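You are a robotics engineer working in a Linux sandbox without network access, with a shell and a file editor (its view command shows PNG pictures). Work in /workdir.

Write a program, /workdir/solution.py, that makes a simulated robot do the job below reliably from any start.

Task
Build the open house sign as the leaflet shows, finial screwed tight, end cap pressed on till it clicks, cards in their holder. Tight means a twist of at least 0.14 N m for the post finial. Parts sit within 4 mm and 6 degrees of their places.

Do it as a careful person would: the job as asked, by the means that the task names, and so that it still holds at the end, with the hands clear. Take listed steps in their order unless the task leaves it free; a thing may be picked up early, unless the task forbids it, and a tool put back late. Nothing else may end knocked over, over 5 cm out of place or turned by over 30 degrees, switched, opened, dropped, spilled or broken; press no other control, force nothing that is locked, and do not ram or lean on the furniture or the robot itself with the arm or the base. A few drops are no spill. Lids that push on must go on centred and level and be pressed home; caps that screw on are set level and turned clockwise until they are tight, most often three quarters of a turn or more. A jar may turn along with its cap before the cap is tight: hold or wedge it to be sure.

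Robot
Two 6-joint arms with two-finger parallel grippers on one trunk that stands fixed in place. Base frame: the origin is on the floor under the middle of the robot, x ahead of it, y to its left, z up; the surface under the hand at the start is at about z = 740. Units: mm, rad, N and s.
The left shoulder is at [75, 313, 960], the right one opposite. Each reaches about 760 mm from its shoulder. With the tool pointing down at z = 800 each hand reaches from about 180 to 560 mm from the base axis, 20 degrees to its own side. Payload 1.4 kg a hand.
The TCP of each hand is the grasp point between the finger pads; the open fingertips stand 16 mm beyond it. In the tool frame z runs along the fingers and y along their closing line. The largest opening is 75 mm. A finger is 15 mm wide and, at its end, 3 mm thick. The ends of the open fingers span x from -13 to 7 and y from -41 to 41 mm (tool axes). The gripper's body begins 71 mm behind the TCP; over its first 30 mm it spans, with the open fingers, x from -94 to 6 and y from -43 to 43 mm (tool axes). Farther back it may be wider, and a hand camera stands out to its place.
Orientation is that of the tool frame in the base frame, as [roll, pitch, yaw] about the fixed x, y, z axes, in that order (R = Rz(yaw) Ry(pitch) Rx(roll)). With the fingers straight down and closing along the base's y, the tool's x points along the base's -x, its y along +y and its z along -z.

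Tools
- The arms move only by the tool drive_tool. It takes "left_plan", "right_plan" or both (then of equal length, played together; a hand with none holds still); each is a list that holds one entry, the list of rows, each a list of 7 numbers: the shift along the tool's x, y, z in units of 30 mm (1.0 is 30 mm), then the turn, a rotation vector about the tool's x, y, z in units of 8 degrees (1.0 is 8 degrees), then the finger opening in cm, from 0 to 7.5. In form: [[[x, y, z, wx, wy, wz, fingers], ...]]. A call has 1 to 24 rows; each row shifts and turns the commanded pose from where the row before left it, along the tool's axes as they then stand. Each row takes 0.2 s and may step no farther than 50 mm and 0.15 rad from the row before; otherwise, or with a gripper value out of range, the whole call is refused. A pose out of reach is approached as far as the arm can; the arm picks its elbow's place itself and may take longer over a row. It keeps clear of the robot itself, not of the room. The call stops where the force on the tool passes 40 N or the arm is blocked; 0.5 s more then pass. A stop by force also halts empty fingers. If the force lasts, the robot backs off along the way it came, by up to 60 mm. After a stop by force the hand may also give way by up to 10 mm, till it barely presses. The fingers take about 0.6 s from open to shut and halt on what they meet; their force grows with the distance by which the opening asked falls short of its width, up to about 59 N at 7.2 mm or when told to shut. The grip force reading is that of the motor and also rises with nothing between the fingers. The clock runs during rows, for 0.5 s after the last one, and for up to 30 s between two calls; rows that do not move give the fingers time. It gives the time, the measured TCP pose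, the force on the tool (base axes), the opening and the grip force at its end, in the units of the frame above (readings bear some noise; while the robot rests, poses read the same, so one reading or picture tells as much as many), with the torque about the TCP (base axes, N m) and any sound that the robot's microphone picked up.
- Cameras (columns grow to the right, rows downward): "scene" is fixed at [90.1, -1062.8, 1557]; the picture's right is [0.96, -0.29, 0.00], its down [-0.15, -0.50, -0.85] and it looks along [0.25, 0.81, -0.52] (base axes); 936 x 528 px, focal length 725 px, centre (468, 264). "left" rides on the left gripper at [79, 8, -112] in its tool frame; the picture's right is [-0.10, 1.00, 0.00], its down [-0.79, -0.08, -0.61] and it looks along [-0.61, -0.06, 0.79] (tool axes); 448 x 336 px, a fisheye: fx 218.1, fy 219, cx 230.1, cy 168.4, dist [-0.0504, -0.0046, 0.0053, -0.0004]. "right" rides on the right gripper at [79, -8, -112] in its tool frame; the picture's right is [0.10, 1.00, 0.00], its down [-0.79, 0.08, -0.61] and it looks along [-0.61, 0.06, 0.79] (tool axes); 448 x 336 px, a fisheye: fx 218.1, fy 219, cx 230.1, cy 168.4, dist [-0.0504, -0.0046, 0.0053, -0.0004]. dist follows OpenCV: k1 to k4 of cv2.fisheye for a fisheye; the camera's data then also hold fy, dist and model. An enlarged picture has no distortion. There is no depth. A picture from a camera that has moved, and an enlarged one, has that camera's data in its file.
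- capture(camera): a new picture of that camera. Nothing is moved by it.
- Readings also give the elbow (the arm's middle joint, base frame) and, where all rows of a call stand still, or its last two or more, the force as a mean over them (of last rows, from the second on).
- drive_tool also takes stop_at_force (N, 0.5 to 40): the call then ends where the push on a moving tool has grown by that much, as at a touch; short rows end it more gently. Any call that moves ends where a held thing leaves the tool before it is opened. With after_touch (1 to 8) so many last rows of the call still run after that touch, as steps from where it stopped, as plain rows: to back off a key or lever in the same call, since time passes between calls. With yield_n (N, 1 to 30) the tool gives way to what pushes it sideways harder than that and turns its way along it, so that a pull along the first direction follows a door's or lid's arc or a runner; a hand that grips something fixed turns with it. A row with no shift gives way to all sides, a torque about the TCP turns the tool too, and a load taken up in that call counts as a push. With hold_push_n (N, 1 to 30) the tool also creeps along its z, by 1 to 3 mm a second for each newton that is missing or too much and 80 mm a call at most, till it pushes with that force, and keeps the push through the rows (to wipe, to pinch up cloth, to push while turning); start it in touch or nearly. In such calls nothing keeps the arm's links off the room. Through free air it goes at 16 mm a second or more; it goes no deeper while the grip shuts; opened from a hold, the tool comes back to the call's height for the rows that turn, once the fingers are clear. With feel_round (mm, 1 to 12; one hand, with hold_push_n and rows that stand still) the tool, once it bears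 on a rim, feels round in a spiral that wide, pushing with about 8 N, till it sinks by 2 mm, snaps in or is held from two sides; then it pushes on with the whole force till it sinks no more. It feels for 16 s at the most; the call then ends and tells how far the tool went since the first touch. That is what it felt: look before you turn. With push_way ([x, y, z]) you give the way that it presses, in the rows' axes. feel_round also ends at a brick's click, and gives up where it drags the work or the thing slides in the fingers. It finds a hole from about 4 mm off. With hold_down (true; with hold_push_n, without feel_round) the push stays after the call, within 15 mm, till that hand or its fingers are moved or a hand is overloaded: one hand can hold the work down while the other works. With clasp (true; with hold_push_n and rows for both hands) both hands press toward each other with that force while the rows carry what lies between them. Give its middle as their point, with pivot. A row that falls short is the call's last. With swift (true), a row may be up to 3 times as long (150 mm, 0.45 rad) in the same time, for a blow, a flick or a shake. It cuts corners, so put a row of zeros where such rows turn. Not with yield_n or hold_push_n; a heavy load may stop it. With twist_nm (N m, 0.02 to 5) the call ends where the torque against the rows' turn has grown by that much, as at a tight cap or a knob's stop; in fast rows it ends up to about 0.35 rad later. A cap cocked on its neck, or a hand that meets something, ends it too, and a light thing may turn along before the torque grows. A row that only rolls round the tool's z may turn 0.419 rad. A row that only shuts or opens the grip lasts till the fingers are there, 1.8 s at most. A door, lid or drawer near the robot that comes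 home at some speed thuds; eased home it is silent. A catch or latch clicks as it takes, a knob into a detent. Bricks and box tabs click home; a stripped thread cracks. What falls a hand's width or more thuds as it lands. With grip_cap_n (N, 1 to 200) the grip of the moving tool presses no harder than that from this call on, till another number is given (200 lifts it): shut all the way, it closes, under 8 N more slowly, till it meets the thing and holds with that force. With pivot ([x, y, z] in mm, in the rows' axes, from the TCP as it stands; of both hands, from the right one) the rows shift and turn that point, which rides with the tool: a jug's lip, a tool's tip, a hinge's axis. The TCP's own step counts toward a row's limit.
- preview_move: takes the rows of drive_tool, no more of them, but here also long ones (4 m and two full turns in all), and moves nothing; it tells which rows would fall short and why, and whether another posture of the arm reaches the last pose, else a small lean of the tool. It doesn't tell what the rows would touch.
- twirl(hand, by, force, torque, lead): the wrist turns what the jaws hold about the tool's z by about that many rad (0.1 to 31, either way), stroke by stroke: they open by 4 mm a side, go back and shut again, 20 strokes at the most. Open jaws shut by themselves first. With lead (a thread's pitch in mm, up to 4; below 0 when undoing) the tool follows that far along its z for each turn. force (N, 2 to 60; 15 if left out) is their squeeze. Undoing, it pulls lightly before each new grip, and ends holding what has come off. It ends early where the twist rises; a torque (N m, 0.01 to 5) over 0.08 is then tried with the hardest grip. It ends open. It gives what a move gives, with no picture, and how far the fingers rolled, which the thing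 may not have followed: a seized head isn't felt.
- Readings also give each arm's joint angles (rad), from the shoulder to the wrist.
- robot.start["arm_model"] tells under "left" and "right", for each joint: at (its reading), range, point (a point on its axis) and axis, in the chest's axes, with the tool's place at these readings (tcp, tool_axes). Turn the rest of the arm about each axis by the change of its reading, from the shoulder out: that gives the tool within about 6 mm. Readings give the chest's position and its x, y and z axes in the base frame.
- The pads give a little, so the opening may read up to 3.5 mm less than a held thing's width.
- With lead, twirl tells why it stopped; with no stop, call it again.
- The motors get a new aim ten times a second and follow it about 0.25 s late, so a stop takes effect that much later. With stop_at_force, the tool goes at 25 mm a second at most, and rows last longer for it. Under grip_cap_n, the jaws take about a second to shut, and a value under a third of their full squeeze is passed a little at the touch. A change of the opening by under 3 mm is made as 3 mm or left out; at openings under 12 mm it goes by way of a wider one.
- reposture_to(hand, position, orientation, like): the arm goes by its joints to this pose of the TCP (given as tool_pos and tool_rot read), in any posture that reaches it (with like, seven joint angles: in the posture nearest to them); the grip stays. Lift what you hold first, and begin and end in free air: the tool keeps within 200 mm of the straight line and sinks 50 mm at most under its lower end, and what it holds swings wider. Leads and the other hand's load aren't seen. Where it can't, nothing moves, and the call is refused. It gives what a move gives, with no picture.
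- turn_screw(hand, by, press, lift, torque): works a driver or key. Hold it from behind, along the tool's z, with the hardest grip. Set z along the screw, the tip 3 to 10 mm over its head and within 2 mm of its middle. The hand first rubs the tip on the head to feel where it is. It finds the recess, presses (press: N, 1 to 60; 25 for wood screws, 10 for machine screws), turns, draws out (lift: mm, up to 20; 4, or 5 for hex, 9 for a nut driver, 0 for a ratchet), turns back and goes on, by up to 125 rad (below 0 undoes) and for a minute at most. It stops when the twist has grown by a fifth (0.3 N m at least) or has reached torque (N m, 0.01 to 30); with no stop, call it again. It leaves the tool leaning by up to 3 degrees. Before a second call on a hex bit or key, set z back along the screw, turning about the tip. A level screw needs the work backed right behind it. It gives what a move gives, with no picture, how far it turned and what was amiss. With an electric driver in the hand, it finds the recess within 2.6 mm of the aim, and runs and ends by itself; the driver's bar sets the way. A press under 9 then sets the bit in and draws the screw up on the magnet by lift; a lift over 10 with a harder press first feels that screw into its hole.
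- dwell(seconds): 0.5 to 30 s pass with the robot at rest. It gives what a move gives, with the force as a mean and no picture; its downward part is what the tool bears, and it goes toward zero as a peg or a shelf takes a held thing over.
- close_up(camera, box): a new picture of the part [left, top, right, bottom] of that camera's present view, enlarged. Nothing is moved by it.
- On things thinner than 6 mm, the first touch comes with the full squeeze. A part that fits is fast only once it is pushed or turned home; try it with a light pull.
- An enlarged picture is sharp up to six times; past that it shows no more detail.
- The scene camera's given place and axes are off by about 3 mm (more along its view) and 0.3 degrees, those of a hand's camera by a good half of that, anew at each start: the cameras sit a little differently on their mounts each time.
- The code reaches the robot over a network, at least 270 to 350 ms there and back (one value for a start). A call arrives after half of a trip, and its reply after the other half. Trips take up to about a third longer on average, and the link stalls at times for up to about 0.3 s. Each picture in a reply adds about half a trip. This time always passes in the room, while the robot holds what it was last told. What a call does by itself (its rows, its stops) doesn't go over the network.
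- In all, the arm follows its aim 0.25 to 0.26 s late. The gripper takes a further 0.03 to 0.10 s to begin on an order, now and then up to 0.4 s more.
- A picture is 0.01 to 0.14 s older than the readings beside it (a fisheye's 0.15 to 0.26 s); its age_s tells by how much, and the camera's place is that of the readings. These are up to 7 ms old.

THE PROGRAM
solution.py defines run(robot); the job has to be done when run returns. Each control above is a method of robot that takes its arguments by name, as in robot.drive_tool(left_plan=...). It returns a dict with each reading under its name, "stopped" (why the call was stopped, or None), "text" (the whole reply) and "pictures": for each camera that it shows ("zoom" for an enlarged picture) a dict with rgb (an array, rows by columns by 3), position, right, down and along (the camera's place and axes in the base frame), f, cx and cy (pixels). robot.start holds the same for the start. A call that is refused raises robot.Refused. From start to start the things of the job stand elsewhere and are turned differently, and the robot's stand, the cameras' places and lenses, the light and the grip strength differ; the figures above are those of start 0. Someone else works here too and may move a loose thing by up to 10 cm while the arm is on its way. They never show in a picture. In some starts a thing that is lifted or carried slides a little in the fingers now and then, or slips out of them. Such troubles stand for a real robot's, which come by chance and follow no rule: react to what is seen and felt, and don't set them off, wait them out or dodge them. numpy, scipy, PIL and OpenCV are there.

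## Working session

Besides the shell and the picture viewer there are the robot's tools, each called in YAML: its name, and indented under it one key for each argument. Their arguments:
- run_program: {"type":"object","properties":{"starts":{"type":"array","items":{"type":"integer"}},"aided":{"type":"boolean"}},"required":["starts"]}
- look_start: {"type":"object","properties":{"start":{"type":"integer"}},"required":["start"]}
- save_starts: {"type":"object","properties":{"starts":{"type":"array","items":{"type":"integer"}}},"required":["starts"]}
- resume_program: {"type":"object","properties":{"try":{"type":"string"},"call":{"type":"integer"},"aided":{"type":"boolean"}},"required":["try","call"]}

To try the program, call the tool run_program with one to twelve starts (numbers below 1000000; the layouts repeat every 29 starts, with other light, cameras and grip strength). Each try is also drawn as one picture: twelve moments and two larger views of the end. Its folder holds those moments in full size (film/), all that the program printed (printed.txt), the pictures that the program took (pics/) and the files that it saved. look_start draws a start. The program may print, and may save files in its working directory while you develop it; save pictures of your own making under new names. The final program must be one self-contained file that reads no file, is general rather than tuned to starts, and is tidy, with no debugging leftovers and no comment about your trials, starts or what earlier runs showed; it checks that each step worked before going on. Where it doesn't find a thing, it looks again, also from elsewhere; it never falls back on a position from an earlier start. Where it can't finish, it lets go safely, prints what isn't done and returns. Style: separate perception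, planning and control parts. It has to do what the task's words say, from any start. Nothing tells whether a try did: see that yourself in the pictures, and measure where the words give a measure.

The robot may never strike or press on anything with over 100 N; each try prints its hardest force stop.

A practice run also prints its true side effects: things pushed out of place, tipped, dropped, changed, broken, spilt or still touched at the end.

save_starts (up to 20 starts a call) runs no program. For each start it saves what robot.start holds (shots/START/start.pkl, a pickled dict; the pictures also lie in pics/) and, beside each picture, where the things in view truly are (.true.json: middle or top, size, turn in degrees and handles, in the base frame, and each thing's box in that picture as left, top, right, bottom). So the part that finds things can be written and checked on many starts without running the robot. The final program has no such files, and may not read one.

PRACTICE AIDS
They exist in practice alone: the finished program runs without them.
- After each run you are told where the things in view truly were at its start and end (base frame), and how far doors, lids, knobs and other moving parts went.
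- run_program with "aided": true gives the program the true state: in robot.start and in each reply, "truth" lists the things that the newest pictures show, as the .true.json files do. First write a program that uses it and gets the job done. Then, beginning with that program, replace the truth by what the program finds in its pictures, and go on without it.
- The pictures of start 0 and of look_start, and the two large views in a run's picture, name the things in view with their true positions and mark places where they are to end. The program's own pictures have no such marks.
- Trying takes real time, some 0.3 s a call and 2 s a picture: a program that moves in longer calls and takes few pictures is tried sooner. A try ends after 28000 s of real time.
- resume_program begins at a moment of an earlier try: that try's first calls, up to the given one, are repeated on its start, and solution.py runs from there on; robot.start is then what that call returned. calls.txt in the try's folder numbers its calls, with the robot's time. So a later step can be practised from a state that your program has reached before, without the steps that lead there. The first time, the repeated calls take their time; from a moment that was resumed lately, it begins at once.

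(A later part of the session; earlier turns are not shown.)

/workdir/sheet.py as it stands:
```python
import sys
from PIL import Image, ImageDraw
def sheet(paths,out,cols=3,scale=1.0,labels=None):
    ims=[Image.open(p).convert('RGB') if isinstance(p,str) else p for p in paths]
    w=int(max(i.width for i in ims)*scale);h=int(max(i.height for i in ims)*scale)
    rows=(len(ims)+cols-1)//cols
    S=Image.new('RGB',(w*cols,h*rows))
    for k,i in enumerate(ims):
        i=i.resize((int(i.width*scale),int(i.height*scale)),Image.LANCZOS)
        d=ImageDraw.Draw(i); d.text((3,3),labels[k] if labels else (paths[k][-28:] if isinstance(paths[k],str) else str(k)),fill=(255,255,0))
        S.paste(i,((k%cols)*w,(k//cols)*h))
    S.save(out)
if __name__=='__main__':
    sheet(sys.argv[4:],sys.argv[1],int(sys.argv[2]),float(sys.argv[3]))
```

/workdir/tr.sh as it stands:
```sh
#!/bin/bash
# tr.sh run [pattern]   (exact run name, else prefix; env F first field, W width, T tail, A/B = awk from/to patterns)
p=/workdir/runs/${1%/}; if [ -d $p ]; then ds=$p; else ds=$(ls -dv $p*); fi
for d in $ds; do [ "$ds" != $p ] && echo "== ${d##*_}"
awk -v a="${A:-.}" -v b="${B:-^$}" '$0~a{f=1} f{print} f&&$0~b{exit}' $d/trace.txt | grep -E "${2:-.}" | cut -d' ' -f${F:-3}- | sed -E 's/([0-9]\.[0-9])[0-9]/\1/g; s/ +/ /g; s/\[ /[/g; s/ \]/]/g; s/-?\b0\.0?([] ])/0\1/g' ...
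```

View /workdir/v/a.png

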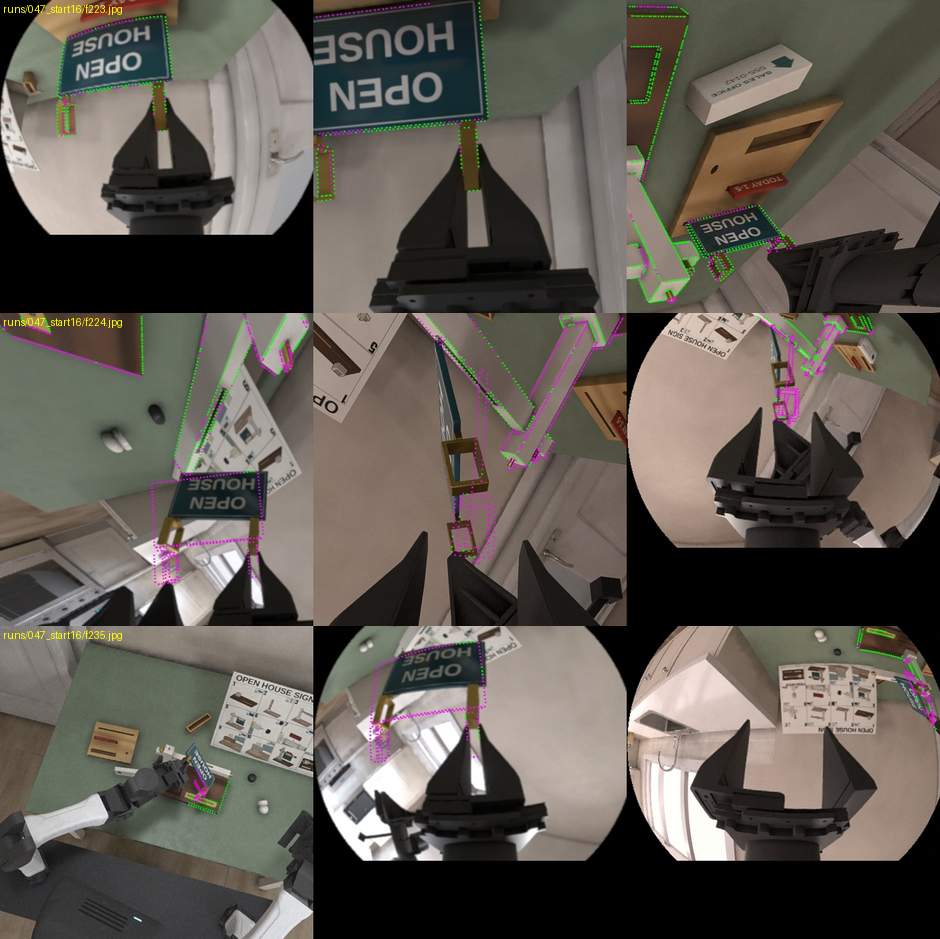

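```bash
cd /workdir; F=1 W=130 A='MOVE rider take' H=75 ./tr.sh 047_start4 'rider|rack|TROUBLE|WHERE|UNSURE' | cut -d' ' -f1,3- | awk '{ if ($2 ~ /^fit/ && substr($5,2)+0 < 40) next; print }'; cat src/35_belief.py | sed -n 1,182p
```

```text
483 MOVE rider take left 6.3 
486 TROUBLE the rider isn't where it should lie
486 WHERE install make_move take come_up check_lying
503 fit#182 rack n166 f63 w39 moved 0.0mm 0.0deg
503 FIND rack 0 0.6 off 2mm 0deg
509 twins rider ['65+0', '65+0', '65+31', '64+34']
509 fit#188 rider n83 f63 w32 moved 0.0mm 0.0deg
512 FIND rider 0 0.5 off 7mm 7deg
517 twins rider ['55+31', '55+31', '56+0', '60+3']
517 fit#194 rider n148 f54 w32 moved 0.0mm 0.0deg
518 twins rider ['35+0', '35+0', '35+7', '35+10']
521 twins rider ['46+0', '45+0', '45+7', '45+10']
521 fit#197 rider n126 f45 w21 moved 0.0mm 0.0deg
523 twins rider ['41+0', '41+0', '41+7', '41+29']
523 fit#199 rider n99 f40 w22 moved 0.0mm 0.0deg
524 twins rider ['50+0', '50+0', '50+7', '50+10']
524 fit#200 rider n138 f50 w31 moved 0.0mm 0.0deg
524 FIND rider 14 0.5 off 5mm 20deg
537 UNSURE 0 ['rider', 'finial']
544 fit#213 rack n198 f69 w49 moved 0.0mm 0.0deg
554 fit#219 rider n164 f61 w9 moved 0.0mm 0.0deg
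559 FIND rider 0 0.2 off 7mm 5deg
571 FIND rider 14 0.2 off 7mm 5deg
572 UNSURE 1 ['rider']
577 fit#233 rack n207 f77 w52 moved 0.0mm 0.0deg
587 fit#240 rider n154 f49 w12 moved 0.0mm 0.0deg
593 FIND rider 0 0.3 off 8mm 3deg
595 twins rider ['71+31', '72+31', '72-23', '72-20']
595 fit#244 rider n174 f71 w28 moved 0.0mm 0.0deg
603 FIND rider 14 0.4 off 1mm 180deg
603 UNSURE 2 []
603 MOVE rider shove None inf 2.0 
603 TROUBLE no way is found to bring the rider to its place
603 WHERE install make_move
619 fit#255 rack n425 f63 w48 moved 0.1mm 0.0deg
621 fit#257 rider n231 f64 w32 moved 0.3mm 0.6deg
622 twins rider ['59+0', '59+0', '59+7', '59+10']
# ======================================================================================
# Perception: what is known of where things are
# ======================================================================================

class Belief:
    """A tree of frames with one covariance of all their errors, each a twist in the frame's own axes."""

    def __init__(self):
        self.local, self.parent, self.slots = {}, {}, {}
        self.covariance = np.zeros((0, 0))

    def enter(self, name, covariance):
        """Gives a name errors that are independent of all others."""
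        if name not in self.slots:
            self.slots[name] = slice(len(self.covariance), len(self.covariance) + len(covariance))
            self.covariance = np.pad(self.covariance, (0, len(covariance)))
        slot = self.slots[name]
        self.covariance[slot, :] = self.covariance[:, slot] = 0
        self.loosen(name, covariance)

    def loosen(self, name, covariance):
        self.covariance[self.slots[name], self.slots[name]] += covariance

    def fade(self, name, kept, covariance):
        """Keeps a share of a frame's errors and renews the rest, so that its doubt tends toward a covariance."""
        self.covariance[self.slots[name], :] *= kept
        self.covariance[:, self.slots[name]] *= kept
        self.loosen(name, (1 - kept ** 2) * covariance)

    def put(self, name, frame, covariance, parent=None):
        self.local[name], self.parent[name] = frame, parent
        self.enter(name, covariance)

    def forget(self, name):
        for each in [each for each in self.local if self.hangs_on(each, name)]:
            del self.local[each], self.parent[each]

    def locate(self, name):
        """A frame's pose in the room, and its twist for each error."""
        if name is None:
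            return pose(), np.zeros((6, len(self.covariance)))
        above, twist = self.locate(self.parent[name])
        twist = adjoint(inv(self.local[name])) @ twist
        twist[:, self.slots[name]] += np.eye(6)
        return above @ self.local[name], twist

    def __getitem__(self, name):
        return self.locate(name)[0]

    def relative(self, name, to):
        (frame, twist), (origin, origin_twist) = self.locate(name), self.locate(to)
        return inv(origin) @ frame, twist - adjoint(inv(frame) @ origin) @ origin_twist

    def hangs_on(self, name, root):
        return name == root or (name in self.parent and self.hangs_on(self.parent[name], root))

    def hang(self, name, parent):
        """From now on the frame moves with another parent."""
        frame, twist = self.relative(name, parent)
        change = np.eye(len(self.covariance))
        change[self.slots[name]] = twist
        self.local[name], self.parent[name], self.covariance = frame, parent, change @ self.covariance @ change.T

    def reframe(self, name, like):
        """Describes a symmetric part by that one of its equal poses which is most like a given pose."""
        wanted = inv(self[name]) @ like
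        turn = max(PARTS[name].turns, key=lambda each: (each * wanted).sum())
        change = np.eye(len(self.covariance))
        change[self.slots[name], self.slots[name]] = adjoint(inv(turn))
        self.local[name], self.covariance = self.local[name] @ turn, change @ self.covariance @ change.T

    def poses(self):
        return {name: self[name] for name in self.local if name in PARTS}

    def corrected(self, errors=None):
        """A copy with errors put right."""
        out = copy.deepcopy(self)
        if errors is not None:
            out.correct(errors)
        return out

    def correct(self, errors):
        for name in self.local:
            self.local[name] = self.local[name] @ screw(errors[self.slots[name]])

    def adopt(self, other):
        self.__dict__.update(other.__dict__)


class RobotBelief(Belief):
    """A belief that also holds the hands, whose poses follow from the joints, and the cameras."""

    FLAWS = np.r_[np.array([0, 0.4, 0, 0, 0, 0]) * DEG, 0, 0, -1.6, np.array([0, -1, 0, 0.04, 0.04, 0.45, 0.95]) * DEG]
    FLAW_DOUBTS = np.r_[np.array([0.8, 0.8, 0.6, 2.2, 2, 5]) * DEG, 7, 6, 2.5,
                        np.array([0.2, 0.5, 0.1, 0.03, 0.03, 0.25, 0.4]) * DEG]
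    HAND_DOUBT = spread(0.8, 0.18)

    def __init__(self, start):
        super().__init__()
        self.arms = {side: Kinematics(side, start) for side in SIDES}
        self.q, self.gap, self.wrists = {}, {}, {}
        self.put("scene camera", camera_pose(start["pictures"]["scene"]), spread((3, 3, 6), 0.3))
        for side, arm in self.arms.items():
            self.q[side] = arm.angles(start[f"{side}_joint angles"])
            mount = inv(arm.tool(self.q[side])) @ camera_pose(start["pictures"][side])
            arm.flaws = self.FLAWS.copy()
            self.enter(f"{side} arm", np.diag(self.FLAW_DOUBTS ** 2))
            self.put(side, pose(), self.HAND_DOUBT, f"{side} arm")
            self.put(f"{side} camera", mount, spread(1.5, 0.2), side)
        self.read(start)

    def read(self, reply):
        """Takes in new readings. What the arm's model leaves unexplained changes as the arm moves."""
        for side, arm in self.arms.items():
            q = arm.angles(reply[f"{side}_joint angles"])
            moved = np.abs(q - self.q[side]).max()
            if moved > 0:
                kept = 0.85 * np.exp(-moved / 0.3)
                self.doubt_arm(side, 0.04 * np.sqrt(min(moved, 1)))
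                self.fade(side, kept, self.HAND_DOUBT)
                self.local[side] = screw(kept * unscrew(self.local[side]))
            self.q[side], self.gap[side] = q, reply[f"{side}_finger_gap"]
        self.follow_joints()

    def doubt_arm(self, side, share):
        self.fade(f"{side} arm", np.sqrt(1 - share ** 2), np.diag(self.FLAW_DOUBTS ** 2))

    def follow_joints(self):
        for side, arm in self.arms.items():
            tool = arm.tool(self.q[side])
            joints = np.kron(np.eye(2), tool[:3, :3].T) @ arm.jacobian(self.q[side])
            sags = (joints * arm.loads(self.q[side]))[:, 1:5]
            self.wrists[f"{side} arm"] = tool, np.hstack([joints, adjoint(inv(tool) @ arm.foot()), sags])

    def locate(self, name):
        if name not in self.wrists:
            return super().locate(name)
        twist = np.zeros((6, len(self.covariance)))
        tool, twist[:, self.slots[name]] = self.wrists[name]
        return tool, twist

    def correct(self, errors):
        super().correct(errors)
        for side, arm in self.arms.items():
            arm.flaws = arm.flaws + errors[self.slots[f"{side} arm"]]
        self.follow_joints()

    def bodies(self, side, boom=True):
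        return self.arms[side].bodies(self.q[side], self.gap[side], boom)

    def load(self, side):
        """The part in a hand and its pose there."""
        return next(((name, self.local[name]) for name in PARTS if self.parent.get(name) == side), None)


@dataclass
class View:
    """A picture, the name of its camera's frame, and the robot's bodies as placed in that frame."""

    picture: Picture
    camera: str
    robot: list

    def things(self, belief, poses, *left_out):
        back = inv(belief[self.camera])
        return self.robot + [(shape, back @ frame) for shape, frame in surroundings(poses, *left_out)]


@dataclass
class Sighting:
    """A belief fitted to pictures."""

    belief: Belief
    expected: float = 0.0  # how many edge points were to be seen
    found: float = 0.0     # the share of them that was found
    weakest: float = 0.0   # the least such share among the edges that fix any one motion of the first part

    @property
    def merit(self):
        return min(self.found, 0.2 + self.weakest) * (self.expected >= 15)
```

```bash
cd /workdir && python3 sheet.py v/a.png 2 0.8 runs/047_start4/f{177,188,244,257}.jpg 2>&1 | tail -1; sed -n 183,235p src/35_belief.py; cat src/30_view.py;  F=1 W=130 A='^603 ' H=175 ./tr.sh 047_start4 'FIND rider|MOVE|TROUBLE' | cut -d' ' -f3- | tr '\n' '|'; grep -h "^48[4-6] " runs/047_start4/trace.txt
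```

```text
def surroundings(poses, *left_out):
    return [TABLE, STAND] + [(PARTS[name].shape, frame) for name, frame in poses.items() if name not in left_out]


def mark_evidence(belief, views, name, twin=np.eye(4)):
    """From -1 to 1: whether a part's print and openings show where they should, were it turned by a motion."""
    votes, at = [], belief[name] @ twin
    for view, (low, high) in itertools.product(views, MARKS[name]):
        frame = inv(belief[view.camera]) @ at
        grid = apply(frame, np.stack(np.meshgrid(*(np.arange(a, b + 1, 2.5) for a, b in zip(low, high))), -1).squeeze())
        pixels, spots = view.picture.project(grid), grid.reshape(-1, 3)
        free = cast(view.things(belief, {**belief.poses(), name: at}), unit(spots))[0] > norm(spots) - 1
        free = ndimage.binary_erosion(free.reshape(grid.shape[:2]) & view.picture.shows(pixels), np.ones((3, 3)), border_value=1)
        if free.mean() > 0.45 and abs(unit(spots[0]) @ frame[:3, :3] @ np.equal(low, high)) > 0.3:
            shades = np.where(free, tone(view.picture.colours(pixels))[..., 2], np.nan)
            busy = sum(np.nanvar(np.append(np.diff(shades, axis=axis), 0)) for axis in (0, 1)) / 0.09 ** 2
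            votes.append(min((busy - 1) / (busy + 1), 1 if free.all() else 0.4))
    return np.mean(votes or 0)


def fit(belief, views, names, most=160):
    """Fits the edges of parts to pictures, correcting all that their places there depend on."""
    errors = np.zeros(len(belief.covariance))
    for attempt in range(3):
        now, probes, twists, owners = belief.corrected(errors), [], [], []
        poses = now.poses()
        for view, name in itertools.product(views, names):
            frame, twist = now.relative(name, view.camera)
            doubt = twist @ belief.covariance @ twist.T / (30 if attempt else 1)
            each = Probes(view.picture, PARTS[name].shape, frame, view.things(now, poses, name), doubt, most)
            if each.count:
                probes, twists, owners = probes + [each], twists + [twist], owners + [name]
        if not probes:
            return Sighting(belief)
        match = Match(probes, twists)
        step = match.best_errors(belief.covariance, errors, searching=not attempt) - errors
        errors += step
        if np.abs(match.gain @ step).max() < 2:
            break
    support, after = match.pull(match.gain @ step)[0], belief.corrected(errors)
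    information = (match.gain.T * support * match.weights) @ match.gain
    covariance = np.linalg.solve(np.eye(len(errors)) + belief.covariance @ information, belief.covariance)
    after.covariance = (covariance + covariance.T) / 2
    bearing = np.vstack([each.bearing * (name == names[0]) for each, name in zip(probes, owners)])
    found, expected = ((bearing.T * share * match.worth) @ bearing + prior * np.eye(6) for share, prior in ((support, 1), (1, 2)))
    weakest = np.linalg.eigvals(np.linalg.solve(expected, found)).real.min()
    return Sighting(after, match.worth.sum(), support @ match.worth / match.worth.sum(), weakest)


# ======================================================================================
# Perception: pictures and colours
# ======================================================================================

# For each paint: its log red/green and log blue/green beyond those of the table (mean and
# covariance), and the range of its brightness as a multiple of the table's.
PALETTE = np.array([np.concatenate(row) for _, row in sorted({
    GREEN: ((0.0, 0.0), (0.03, 0.035, 0.0), (0.25, 1.5)),
    WHITE: ((0.115, 0.10), (0.035, 0.045, 0.2), (0.48, 3.0)),
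    BROWN: ((0.35, -0.07), (0.08, 0.08, -0.5), (0.15, 0.85)),
    TAN: ((0.30, -0.26), (0.06, 0.1, -0.6), (0.36, 1.6)),
    BRASS: ((0.3, -0.55), (0.1, 0.22, -0.3), (0.12, 2.4)),
    TEAL: ((-0.25, 0.15), (0.17, 0.08, -0.6), (0.25, 1.0)),
    RED: ((0.85, -0.12), (0.26, 0.16, -0.3), (0.3, 1.6)),
    BLACK: ((0.11, 0.1), (0.055, 0.075, 0.2), (0.1, 0.55)),
    LABEL: ((0.25, -0.31), (0.05, 0.09, -0.3), (0.55, 1.8)),
    ANY: ((0.0, 0.0), (99, 99, 0.0), (1e-3, 1e3)),
}.items())], np.float32)


def tone(rgb):
    """Log red/green, log blue/green and log brightness."""
    logs = np.log(rgb + np.float32(4))
    return np.stack([logs[..., 0] - logs[..., 1], logs[..., 2] - logs[..., 1], np.log(rgb.mean(-1) + 4)], -1)


def camera_pose(data):
    axes = np.array([data["right"], data["down"], data["along"]]).T
    return pose(data["position"], Rotation.from_matrix(axes).as_matrix())


class Picture:
    """A picture with its lens; points are given in the camera's frame."""

    def __init__(self, data, table_tone=None):
        self.rgb = np.asarray(data["rgb"], np.float32)
        self.size = np.array(self.rgb.shape[1::-1])
        self.focal = np.array([data["f"], data.get("fy", data["f"])])
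        self.centre = np.array([data["cx"], data["cy"]]) - 0.5
        self.bulge = np.r_[data["dist"][::-1], 1] if data.get("model") == "fisheye" else None
        self.table_tone = self.find_table_tone(table_tone)

    def find_table_tone(self, expected):
        """The tone of the green table top, against which the other colours are judged."""
        tones = tone(cv2.resize(self.rgb, None, fx=0.2, fy=0.2, interpolation=cv2.INTER_AREA)).reshape(-1, 3)
        tones = tones[tones[:, 2] > min(np.log(45), np.median(tones[:, 2]) - 0.01)]
        if expected is None:
            greenness = -1.5 * tones[:, 0] - 0.5 * tones[:, 1] - np.abs(tones[:, 0] - tones[:, 1]) / 4
            expected = np.median(tones[greenness >= np.percentile(greenness, 92)], 0)
        green = norm(tones[:, :2] - expected[:2]) < 0.06
        if green.mean() < 0.04:
            return np.r_[expected[:2], np.log(105)]
        return np.r_[np.median(tones[green, :2], 0), np.percentile(tones[green, 2], 65)]

    def likeness(self, rgb, paints):
        """From 0 to 1: how well colours agree with paints."""
        mean_a, mean_b, wide_a, wide_b, tie, darkest, brightest = np.moveaxis(PALETTE[paints], -1, 0)
        tones = tone(rgb) - self.table_tone.astype(np.float32)
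        grain = 1.2 / (rgb.mean(-1) + 4)
        a, b = (tones[..., 0] - mean_a) / np.hypot(wide_a, grain), (tones[..., 1] - mean_b) / np.hypot(wide_b, grain)
        shade = np.maximum(np.maximum(np.log(darkest) - tones[..., 2], tones[..., 2] - np.log(brightest)), 0)
        misfit = (a * a + b * b - 2 * tie * a * b) / (1 - tie * tie) + (shade / 0.12) ** 2
        return 1 / (1 + (misfit / 9) ** 2)

    def project(self, points):
        if self.bulge is None:
            flat = points[..., :2] / np.maximum(points[..., 2:], 1e-3)
        else:
            angle = np.arctan2(norm(points[..., :2]), points[..., 2])
            flat = unit(points[..., :2]) * (angle * np.polyval(self.bulge, np.minimum(angle, 1.6) ** 2))[..., None]
        return flat * self.focal + self.centre

    def rays(self, pixels):
        flat = (pixels - self.centre) / self.focal
        if self.bulge is None:
            return unit(np.concatenate([flat, np.ones_like(flat[..., :1])], -1))
        angles = np.linspace(0, 1.6, 200)
        angle = np.interp(norm(flat), angles * np.polyval(self.bulge, angles ** 2), angles)[..., None]
        return np.concatenate([unit(flat) * np.sin(angle), np.cos(angle)], -1)

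    def shows(self, pixels, margin=4):
        inside = ((pixels > margin) & (pixels < self.size - 1 - margin)).all(-1)
        return inside if self.bulge is None else inside & (norm((pixels - self.centre) / self.focal) < 0.98)

    def colours(self, pixels):
        """The colours at an array (rows by columns by 2) of pixels."""
        return cv2.remap(self.rgb, pixels.astype(np.float32), None, cv2.INTER_LINEAR, borderMode=cv2.BORDER_REPLICATE)


def cast(things, rays):
    """Distance and paint of the first hit along rays; things are (shape, pose in the camera's frame)."""
    far, paint = np.full(len(rays), np.inf), np.full(len(rays), ANY)
    for shape, frame in things:
        reach, colour = shape.cast(inv(frame)[:3, 3], rays @ frame[:3, :3])
        paint, far = np.where(reach < far, colour, paint), np.minimum(far, reach)
    return far, paint


# ======================================================================================
# Perception: fitting a shape's edges to pictures
# ======================================================================================

class Probes:
    """The visible edge points of a shape, each with the picture's best edges across it.

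    gain: how far each point moves across its edge (pixels) for a twist of the shape.
    offsets, merits: where the candidate edges lie and how well they suit (0 to 1).
    worth: how surely an edge is to be seen there.
    bearing: like gain, but for motions that take the shape's rim about equally far, and free of scale.
    """

    CANDIDATES = 4

    def __init__(self, picture, shape, frame, others, covariance, most):
        sharp, points, tangents, blur, numbers = shape.outline(inv(frame)[:3, 3])
        seen = apply(frame, points)
        pixels = picture.project(seen)
        along = picture.project(apply(frame, points + shape.STEP * tangents)) - pixels
        length = norm(along) * (picture.shows(pixels) & (seen[:, 2] > 20))
        spacing = max(3.0, length.sum() / most)
        pick = np.flatnonzero(np.diff(np.floor(np.cumsum(length) / spacing), prepend=0) > 0)
        self.count = len(pick)
        if not self.count:
            return
        sharp = apply(frame, sharp[pick])
        across = unit(along[pick]) @ np.array([[0, 1], [-1, 0]])
        slopes = np.stack([dot(picture.project(seen[pick] + 0.1 * axis) - pixels[pick], across) / 0.1
                           for axis in np.eye(3)], -1)
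        aside = unit(slopes) * np.maximum(0.9, 2 / np.maximum(norm(slopes), 0.1))[:, None]
        far, paint = cast([(shape, frame), *others], unit(np.vstack([sharp, sharp - aside, sharp + aside])))
        far, paint = far.reshape(3, -1), paint.reshape(3, -1)
        free = (far[0] > norm(sharp) - 0.6) & (far[1:].min(0) > norm(sharp) - 25)
        pick, slopes, paints, behind = pick[free], slopes[free], paint[1:, free], (far[1:] > norm(sharp) + 10)[:, free]
        self.count = len(pick)
        if not self.count:
            return
        self.pixels, own, plain = pixels[pick], slopes @ frame[:3, :3], paints[0] != paints[1]
        self.gain = np.hstack([own, np.cross(points[pick], own)])
        self.bearing = np.hstack([unit(own), np.cross(points[pick] - shape.middle, unit(own)) / shape.radius])
        self.worth = np.where(plain, 1.0, 0.45)
        self.noise = np.hypot(np.where(plain, 0.4, 0.55), norm(slopes) * np.hypot(blur[pick], 0.08))
        _, edge, counts = np.unique(numbers[pick], return_inverse=True, return_counts=True)
        self.weights = 1 / (self.noise ** 2 * (1 + counts[edge] / 4))  # one edge's points share much of their error
        doubt = np.sqrt(np.maximum(dot(self.gain @ covariance, self.gain), 0))
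        self.search(picture, across[free], paints, behind & plain, int(np.clip(3 * np.percentile(doubt, 90) + 4, 6, 90)))

    def search(self, picture, across, paints, behind, reach):
        steps = np.arange(-reach - 4, reach + 5)
        line = self.pixels[:, None] + steps[:, None] * across[:, None]
        along = across[:, None] @ np.array([[0, -1.3], [1.3, 0]])
        before, middle, after = (picture.colours(line + k * along) for k in (-1, 0, 1))
        profile = (before + middle + after) / 3
        slope = norm(ndimage.gaussian_filter1d(profile, 0.9, axis=1, order=1))
        sideways = norm(ndimage.uniform_filter1d(after - before, 3, axis=1)) / 2.6
        contrast = slope / (profile.mean(-1) + 40)
        merit = contrast ** 2 / (contrast ** 2 + 0.02 ** 2) / (1 + (sideways / (0.45 * slope + 0.3)) ** 4)
        smooth = ndimage.uniform_filter1d(profile, 2, axis=1)
        left, top, right = slope[:, 3:-5], slope[:, 4:-4], slope[:, 5:-3]
        merit = merit[:, 4:-4] * ((top > left) & (top >= right)) * picture.shows(line[:, 4:-4], 2)
        merit *= top / (ndimage.maximum_filter1d(top, 7, axis=1) + 1e-6)
        for side, colours in enumerate((smooth[:, 2:-6], smooth[:, 7:-1])):
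            right_paint, wrong_paint = (picture.likeness(colours, paints[k][:, None]) for k in (side, 1 - side))
            merit *= 0.15 + 0.85 * np.maximum(right_paint, 0.8 * behind[side][:, None] * (1 - wrong_paint))
        peaks = steps[4:-4] + np.clip(0.5 * (right - left) / np.maximum(2 * top - left - right, 1e-6), -0.5, 0.5)
        best = np.argsort(-merit * (1 - 0.3 * np.abs(steps[4:-4]) / reach), axis=1)[:, :self.CANDIDATES]
        self.offsets, self.merits = np.take_along_axis(peaks, best, 1), np.take_along_axis(merit, best, 1)


class Match:
    """The probes of several shapes and pictures, all moved by one vector of errors."""

    def __init__(self, probes, twists):
        """twists: for each set of probes, the matrix that turns the errors into its shape's twist."""
        self.gain = np.vstack([each.gain @ twist for each, twist in zip(probes, twists)])
        self.offsets, self.merits, self.noise, self.weights, self.worth = (
            np.concatenate([getattr(each, field) for each in probes]).astype(np.float32)
            for field in ("offsets", "merits", "noise", "weights", "worth"))

    def pull(self, moves, slack=0.0):
        """For moves of the points (pixels): the support that each finds, and the way to that edge."""
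        moves, sharpness = moves.astype(np.float32), -0.5 / (np.float32(slack) ** 2 + (2 * self.noise) ** 2)
        support, gaps = np.zeros_like(moves), np.zeros_like(moves)
        for offsets, merits in zip(self.offsets.T, self.merits.T):
            here = merits * np.exp(np.maximum(sharpness * (offsets - moves) ** 2, -30))
            support, gaps = np.maximum(here, support), np.where(here > support, offsets - moves, gaps)
        return support, gaps

    def best_errors(self, covariance, present, searching):
        """The best supported errors under a Gaussian belief; the probes were laid at the present ones.

        A search climbs from many drawn guesses, else it climbs from the present errors alone.
        """
        values, vectors = np.linalg.eigh(covariance)
        root = vectors * np.sqrt(np.maximum(values, 0))
        values, vectors = np.linalg.eigh(root.T @ (self.gain.T @ self.gain) @ root / len(self.gain))
        root = root @ vectors[:, values >= min(0.02 ** 2, values[-1])]
        gain, start, size = self.gain @ root, -self.gain @ present, root.shape[1]
        worth = self.worth * min(1.0, 120 / self.worth.sum())

        def fittest(guesses, slack, count):
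            scores = self.pull(start + guesses @ gain.T, slack)[0] @ worth - 0.5 * dot(guesses, guesses)
            return guesses[np.argsort(-scores)[:count]]

        guesses, slack, doubt = np.linalg.lstsq(gain, -start, rcond=None)[0][None], 1.0, np.sqrt(abs(values.sum()))
        if searching and doubt > 1:
            drawn = np.random.default_rng(0).normal(size=(int(min(60 * doubt, 1200)), size))
            drawn *= np.linspace(0.5, 1.5, len(drawn))[:, None] * (values[-size:] > 0.3)
            slack = min(doubt / 4, 10.0) + 0.5
            guesses = np.vstack([guesses, fittest(drawn, slack, 20)])
        for slack in [*np.geomspace(slack, 0.5, 9 if searching else 3), 0, 0]:
            support, gaps = self.pull(start + guesses @ gain.T, slack)
            weighted = gain.T * (support * self.weights / (1 + (slack / 4 / self.noise) ** 2))[:, None]
            guesses = guesses + np.linalg.solve(weighted @ gain + np.eye(size),
                                                weighted @ gaps[..., None] - guesses[..., None])[..., 0]
        return root @ fittest(guesses, 0, 1)[0]


FIND rider 14 0.4 off 1mm 180deg|MOVE rider shove None inf 2.0 |TROUBLE no way is found to bring the rider to its place|FIND rider 0 0.5 off 496mm 27deg|MOVE rider take right 3.1 |TROUBLE the rider isn't where it should lie|FIND rider 0 0.5 off 496mm 27deg|FIND rider 14 0.5 off 496mm 27deg|FIND rider 0 0.3 off 7mm 2deg|FIND rider 14 0.3 off 7mm 2deg|FIND rider 0 0.3 off 7mm 4deg|FIND rider 14 0.3 off 7mm 4deg|FIND rider 0 0.6 off 497mm 27deg|MOVE rider take right 3.7 |TROUBLE the rider isn't where it should lie|FIND rider 0 0.5 off 497mm 28deg|FIND rider 14 0.5 off 497mm 28deg|FIND rider 0 0.3 off 11mm 4deg|FIND rider 14 0.3 off 11mm 4deg|FIND rider 0 0.3 off 8mm 3deg|FIND rider 14 0.3 off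 8mm 3deg|FIND rider 0 0.5 off 497mm 28deg|FIND rider 14 0.5 off 497mm 28deg|MOVE rider take right 5.0 |TROUBLE the rider isn't where it should lie|FIND rider 0 0.5 off 502mm 154deg|MOVE rider take right 5.6 |TROUBLE the rider isn't where it should lie|FIND rider 0 0.5 off 7mm 6deg|FIND rider 14 0.5 off 7mm 6deg|FIND rider 0 0.3 off 8mm 4deg|FIND rider 14 0.3 off 212mm 98deg|FIND rider 0 0.3 off 7mm 4deg|FIND rider 14 0.3 off 7mm 4deg|FIND rider 0 0.5 off 497mm 27deg|MOVE rider take right 6.1 |TROUBLE the rider isn't where it should lie|486 1239s fit#173 base+++++ n192 f45 w34 moved 2.3mm 0.3deg
486 1239s fit#174 rider n111 f12 w12 moved 9.5mm 2.4deg
486 1239s TROUBLE the rider isn't where it should lie
486 1239s WHERE install make_move take come_up check_lying
486 1239s checkpoint trouble
```

View /workdir/v/a.png

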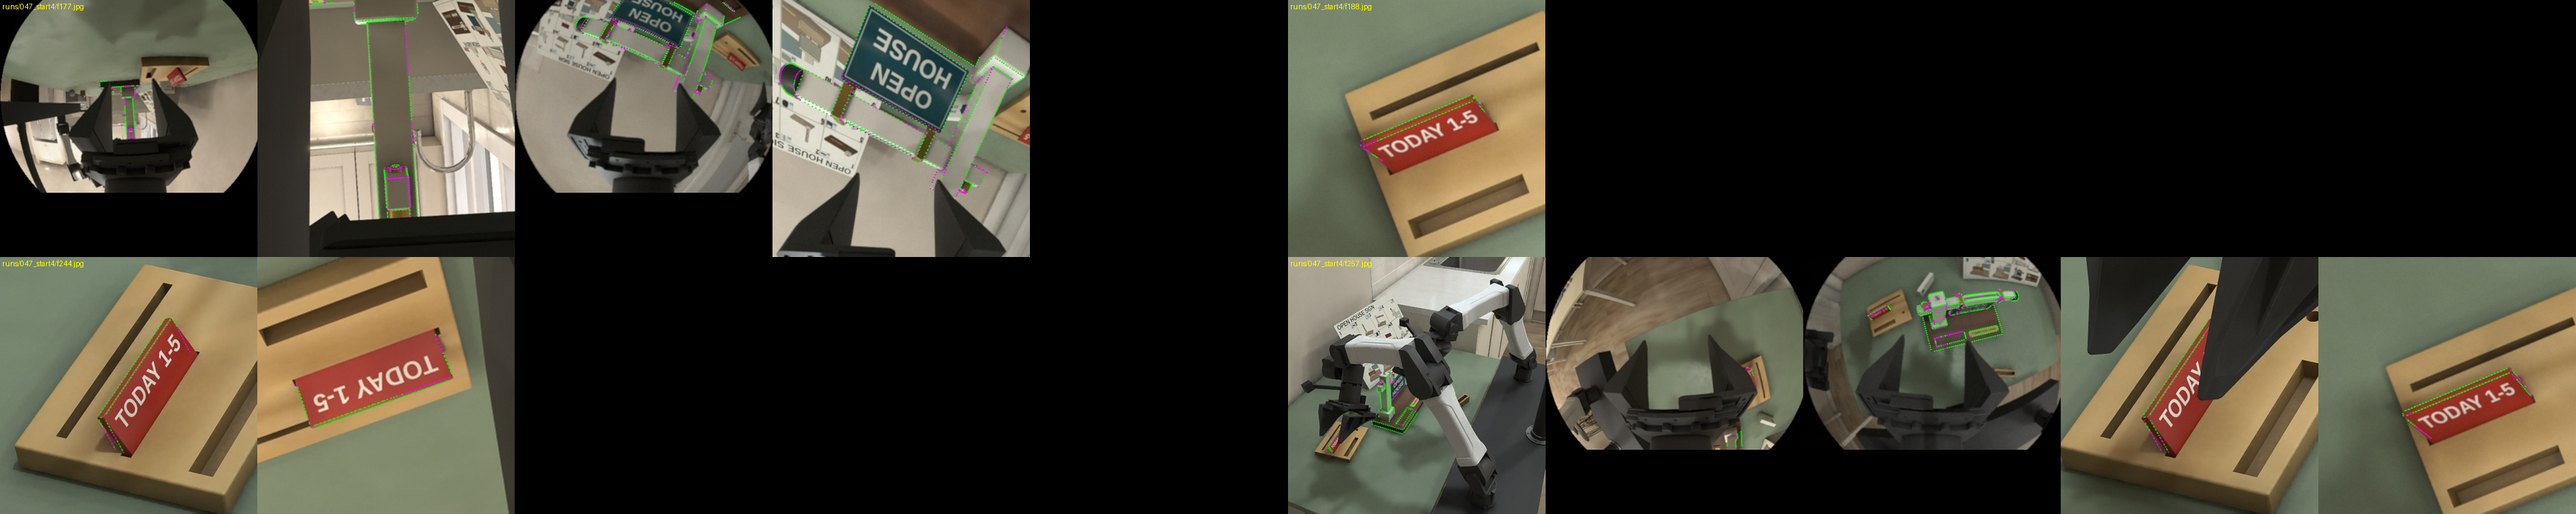

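```bash
cd /workdir && ls && wc -l src/*.py dev.py && du -sh . && cat go.sh mk.sh tr.sh && cat exp/r1.py
```

```text
__pycache__
dev.py
ed.py
exp
fs.sh
go.sh
mk.sh
mocks.sh
ms.sh
old
pics
runs
sheet.py
shots
solution.py
src
start0
tr.sh
v
   133 src/00_head.py
   206 src/10_shape.py
   156 src/15_parts.py
   161 src/20_kin.py
   217 src/30_view.py
   231 src/35_belief.py
    80 src/37_find.py
   188 src/38_eyes.py
    78 src/50_space.py
   109 src/52_path.py
   514 src/55_grasp.py
   256 src/60_hands.py
   787 src/70_job.py
    68 dev.py
  3184 total
924M	.
#!/bin/bash
# go.sh [checkpoint] [todo...]
cd /workdir; cp=${1:-}; shift
{ [ -n "$cp" ] && [ "$cp" != - ] && echo "CP='/workdir/runs/$cp.pkl'" || echo "CP=None"; [ -n "$1" ] && echo "TODO='$*'.split()" || echo "TODO=STEPS"; } > exp/cfg.py
./mk.sh exp/cfg.py exp/r1.py
#!/bin/bash
cat /workdir/src/*.py /workdir/dev.py "$@" > /workdir/solution.py && python3 -m py_compile /workdir/solution.py
#!/bin/bash
# tr.sh run [pattern]   (exact run name, else prefix; env F first field, W width, T tail, A/B = awk from/to patterns)
p=/workdir/runs/${1%/}; if [ -d $p ]; then ds=$p; else ds=$(ls -dv $p*); fi
for d in $ds; do [ "$ds" != $p ] && echo "== ${d##*_}"
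awk -v a="${A:-.}" -v b="${B:-^$}" '$0~a{f=1} f{print} f&&$0~b{exit}' $d/trace.txt | grep -E "${2:-.}" | cut -d' ' -f${F:-3}- | sed -E 's/([0-9]\.[0-9])[0-9]/\1/g; s/ +/ /g; s/\[ /[/g; s/ \]/]/g; s/-?\b0\.0?([] ])/0\1/g' | cut -c1-${W:-150} | tail -${T:-1000}; done 2>&1 | head -${H:-120}
def begin(robot):
    w=Worker(Spy(robot))
    for h in SIDES: w.hands.renew_aim(h)
    for h in SIDES: w.park(h)
    w.survey(SOUGHT,3)
    return w
def layout(robot):
    import json,glob
    for k in range(29):
        for f in glob.glob(f'/workdir/shots/{k}/pics/*scene.true.json'):
            d=json.load(open(f)); d=d if isinstance(d,list) else d['things']
            if sum(t['centre']==u['centre'] for t in d for u in robot.start.get('truth',[]) if t['name']==u['name'] and t['name'] in NAMES)>5: return k
def drop_test(w,names):
    """Drops parts on purpose, to see whether they are found and taken again."""
    B=w.belief; rnd=np.random.default_rng(DEV['layout'])
    for n in names:
        def drop(n):
            while not B.parent[n]: w.make_move(n,functools.partial(w.routes,n))
            h=B.parent[n]
            for _ in range(300):
                spot=apply(B['base'],(rnd.uniform(-20,130),rnd.uniform(-110,-30),rnd.uniform(70,110)+(n=='panel')*40))
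                T=turned(B[n],rnd.normal(size=3)*.5); T=shifted(T,spot-apply(T,PARTS[n].shape.middle))
                q,room=B.arms[h].solve(T@inv(B.local[n]))
                if room>.1 and Space(w.obstacles(h)).of_arm(B.arms[h],q[None],WIDEST,B.load(h))[0]>8: break
            w.travel(h,q); trace('DROP',n); w.hands.grip(h,60); B.forget(n)
        def fetch(n):
            trace('FOUND',n,B[n][2],DEV['truth'][n]['foot_top_z'])
            while not B.parent[n]: w.make_move(n,functools.partial(w.routes,n))
            w.lay_down(B.parent[n])
        w.attempt(drop,n); trace('FETCHED',n,w.attempt(fetch,n) or w.attempt(fetch,n))
def run(robot):
    k=DEV['layout']=layout(robot); todo=TODO if ':' not in ' '.join(TODO) else STEPS
    for t in ' '.join(TODO).split('/'):
        if ':' in t and str(k) in t.split(':')[0].split(): todo=t.split(':')[1].split()
    try:
        if todo[0]=='drop': return drop_test(begin(robot),todo[1:])
        w=restore(Worker,Spy(robot),CP) if CP else Worker(Spy(robot))
        DEV['todo']=todo; w.build(); w.stand_down()
        w.eyes.whole('scene'); trace('END undone',[n for n in todo if not w.is_done(n)],sign_truth())
    except (Trouble,SystemExit) as e: trace('END',repr(e)); print(repr(e))
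    except Exception as e: trace('END CRASH',repr(e),[(f.name,f.lineno) for f in traceback.extract_tb(e.__traceback__)[::-1][:6]])
```

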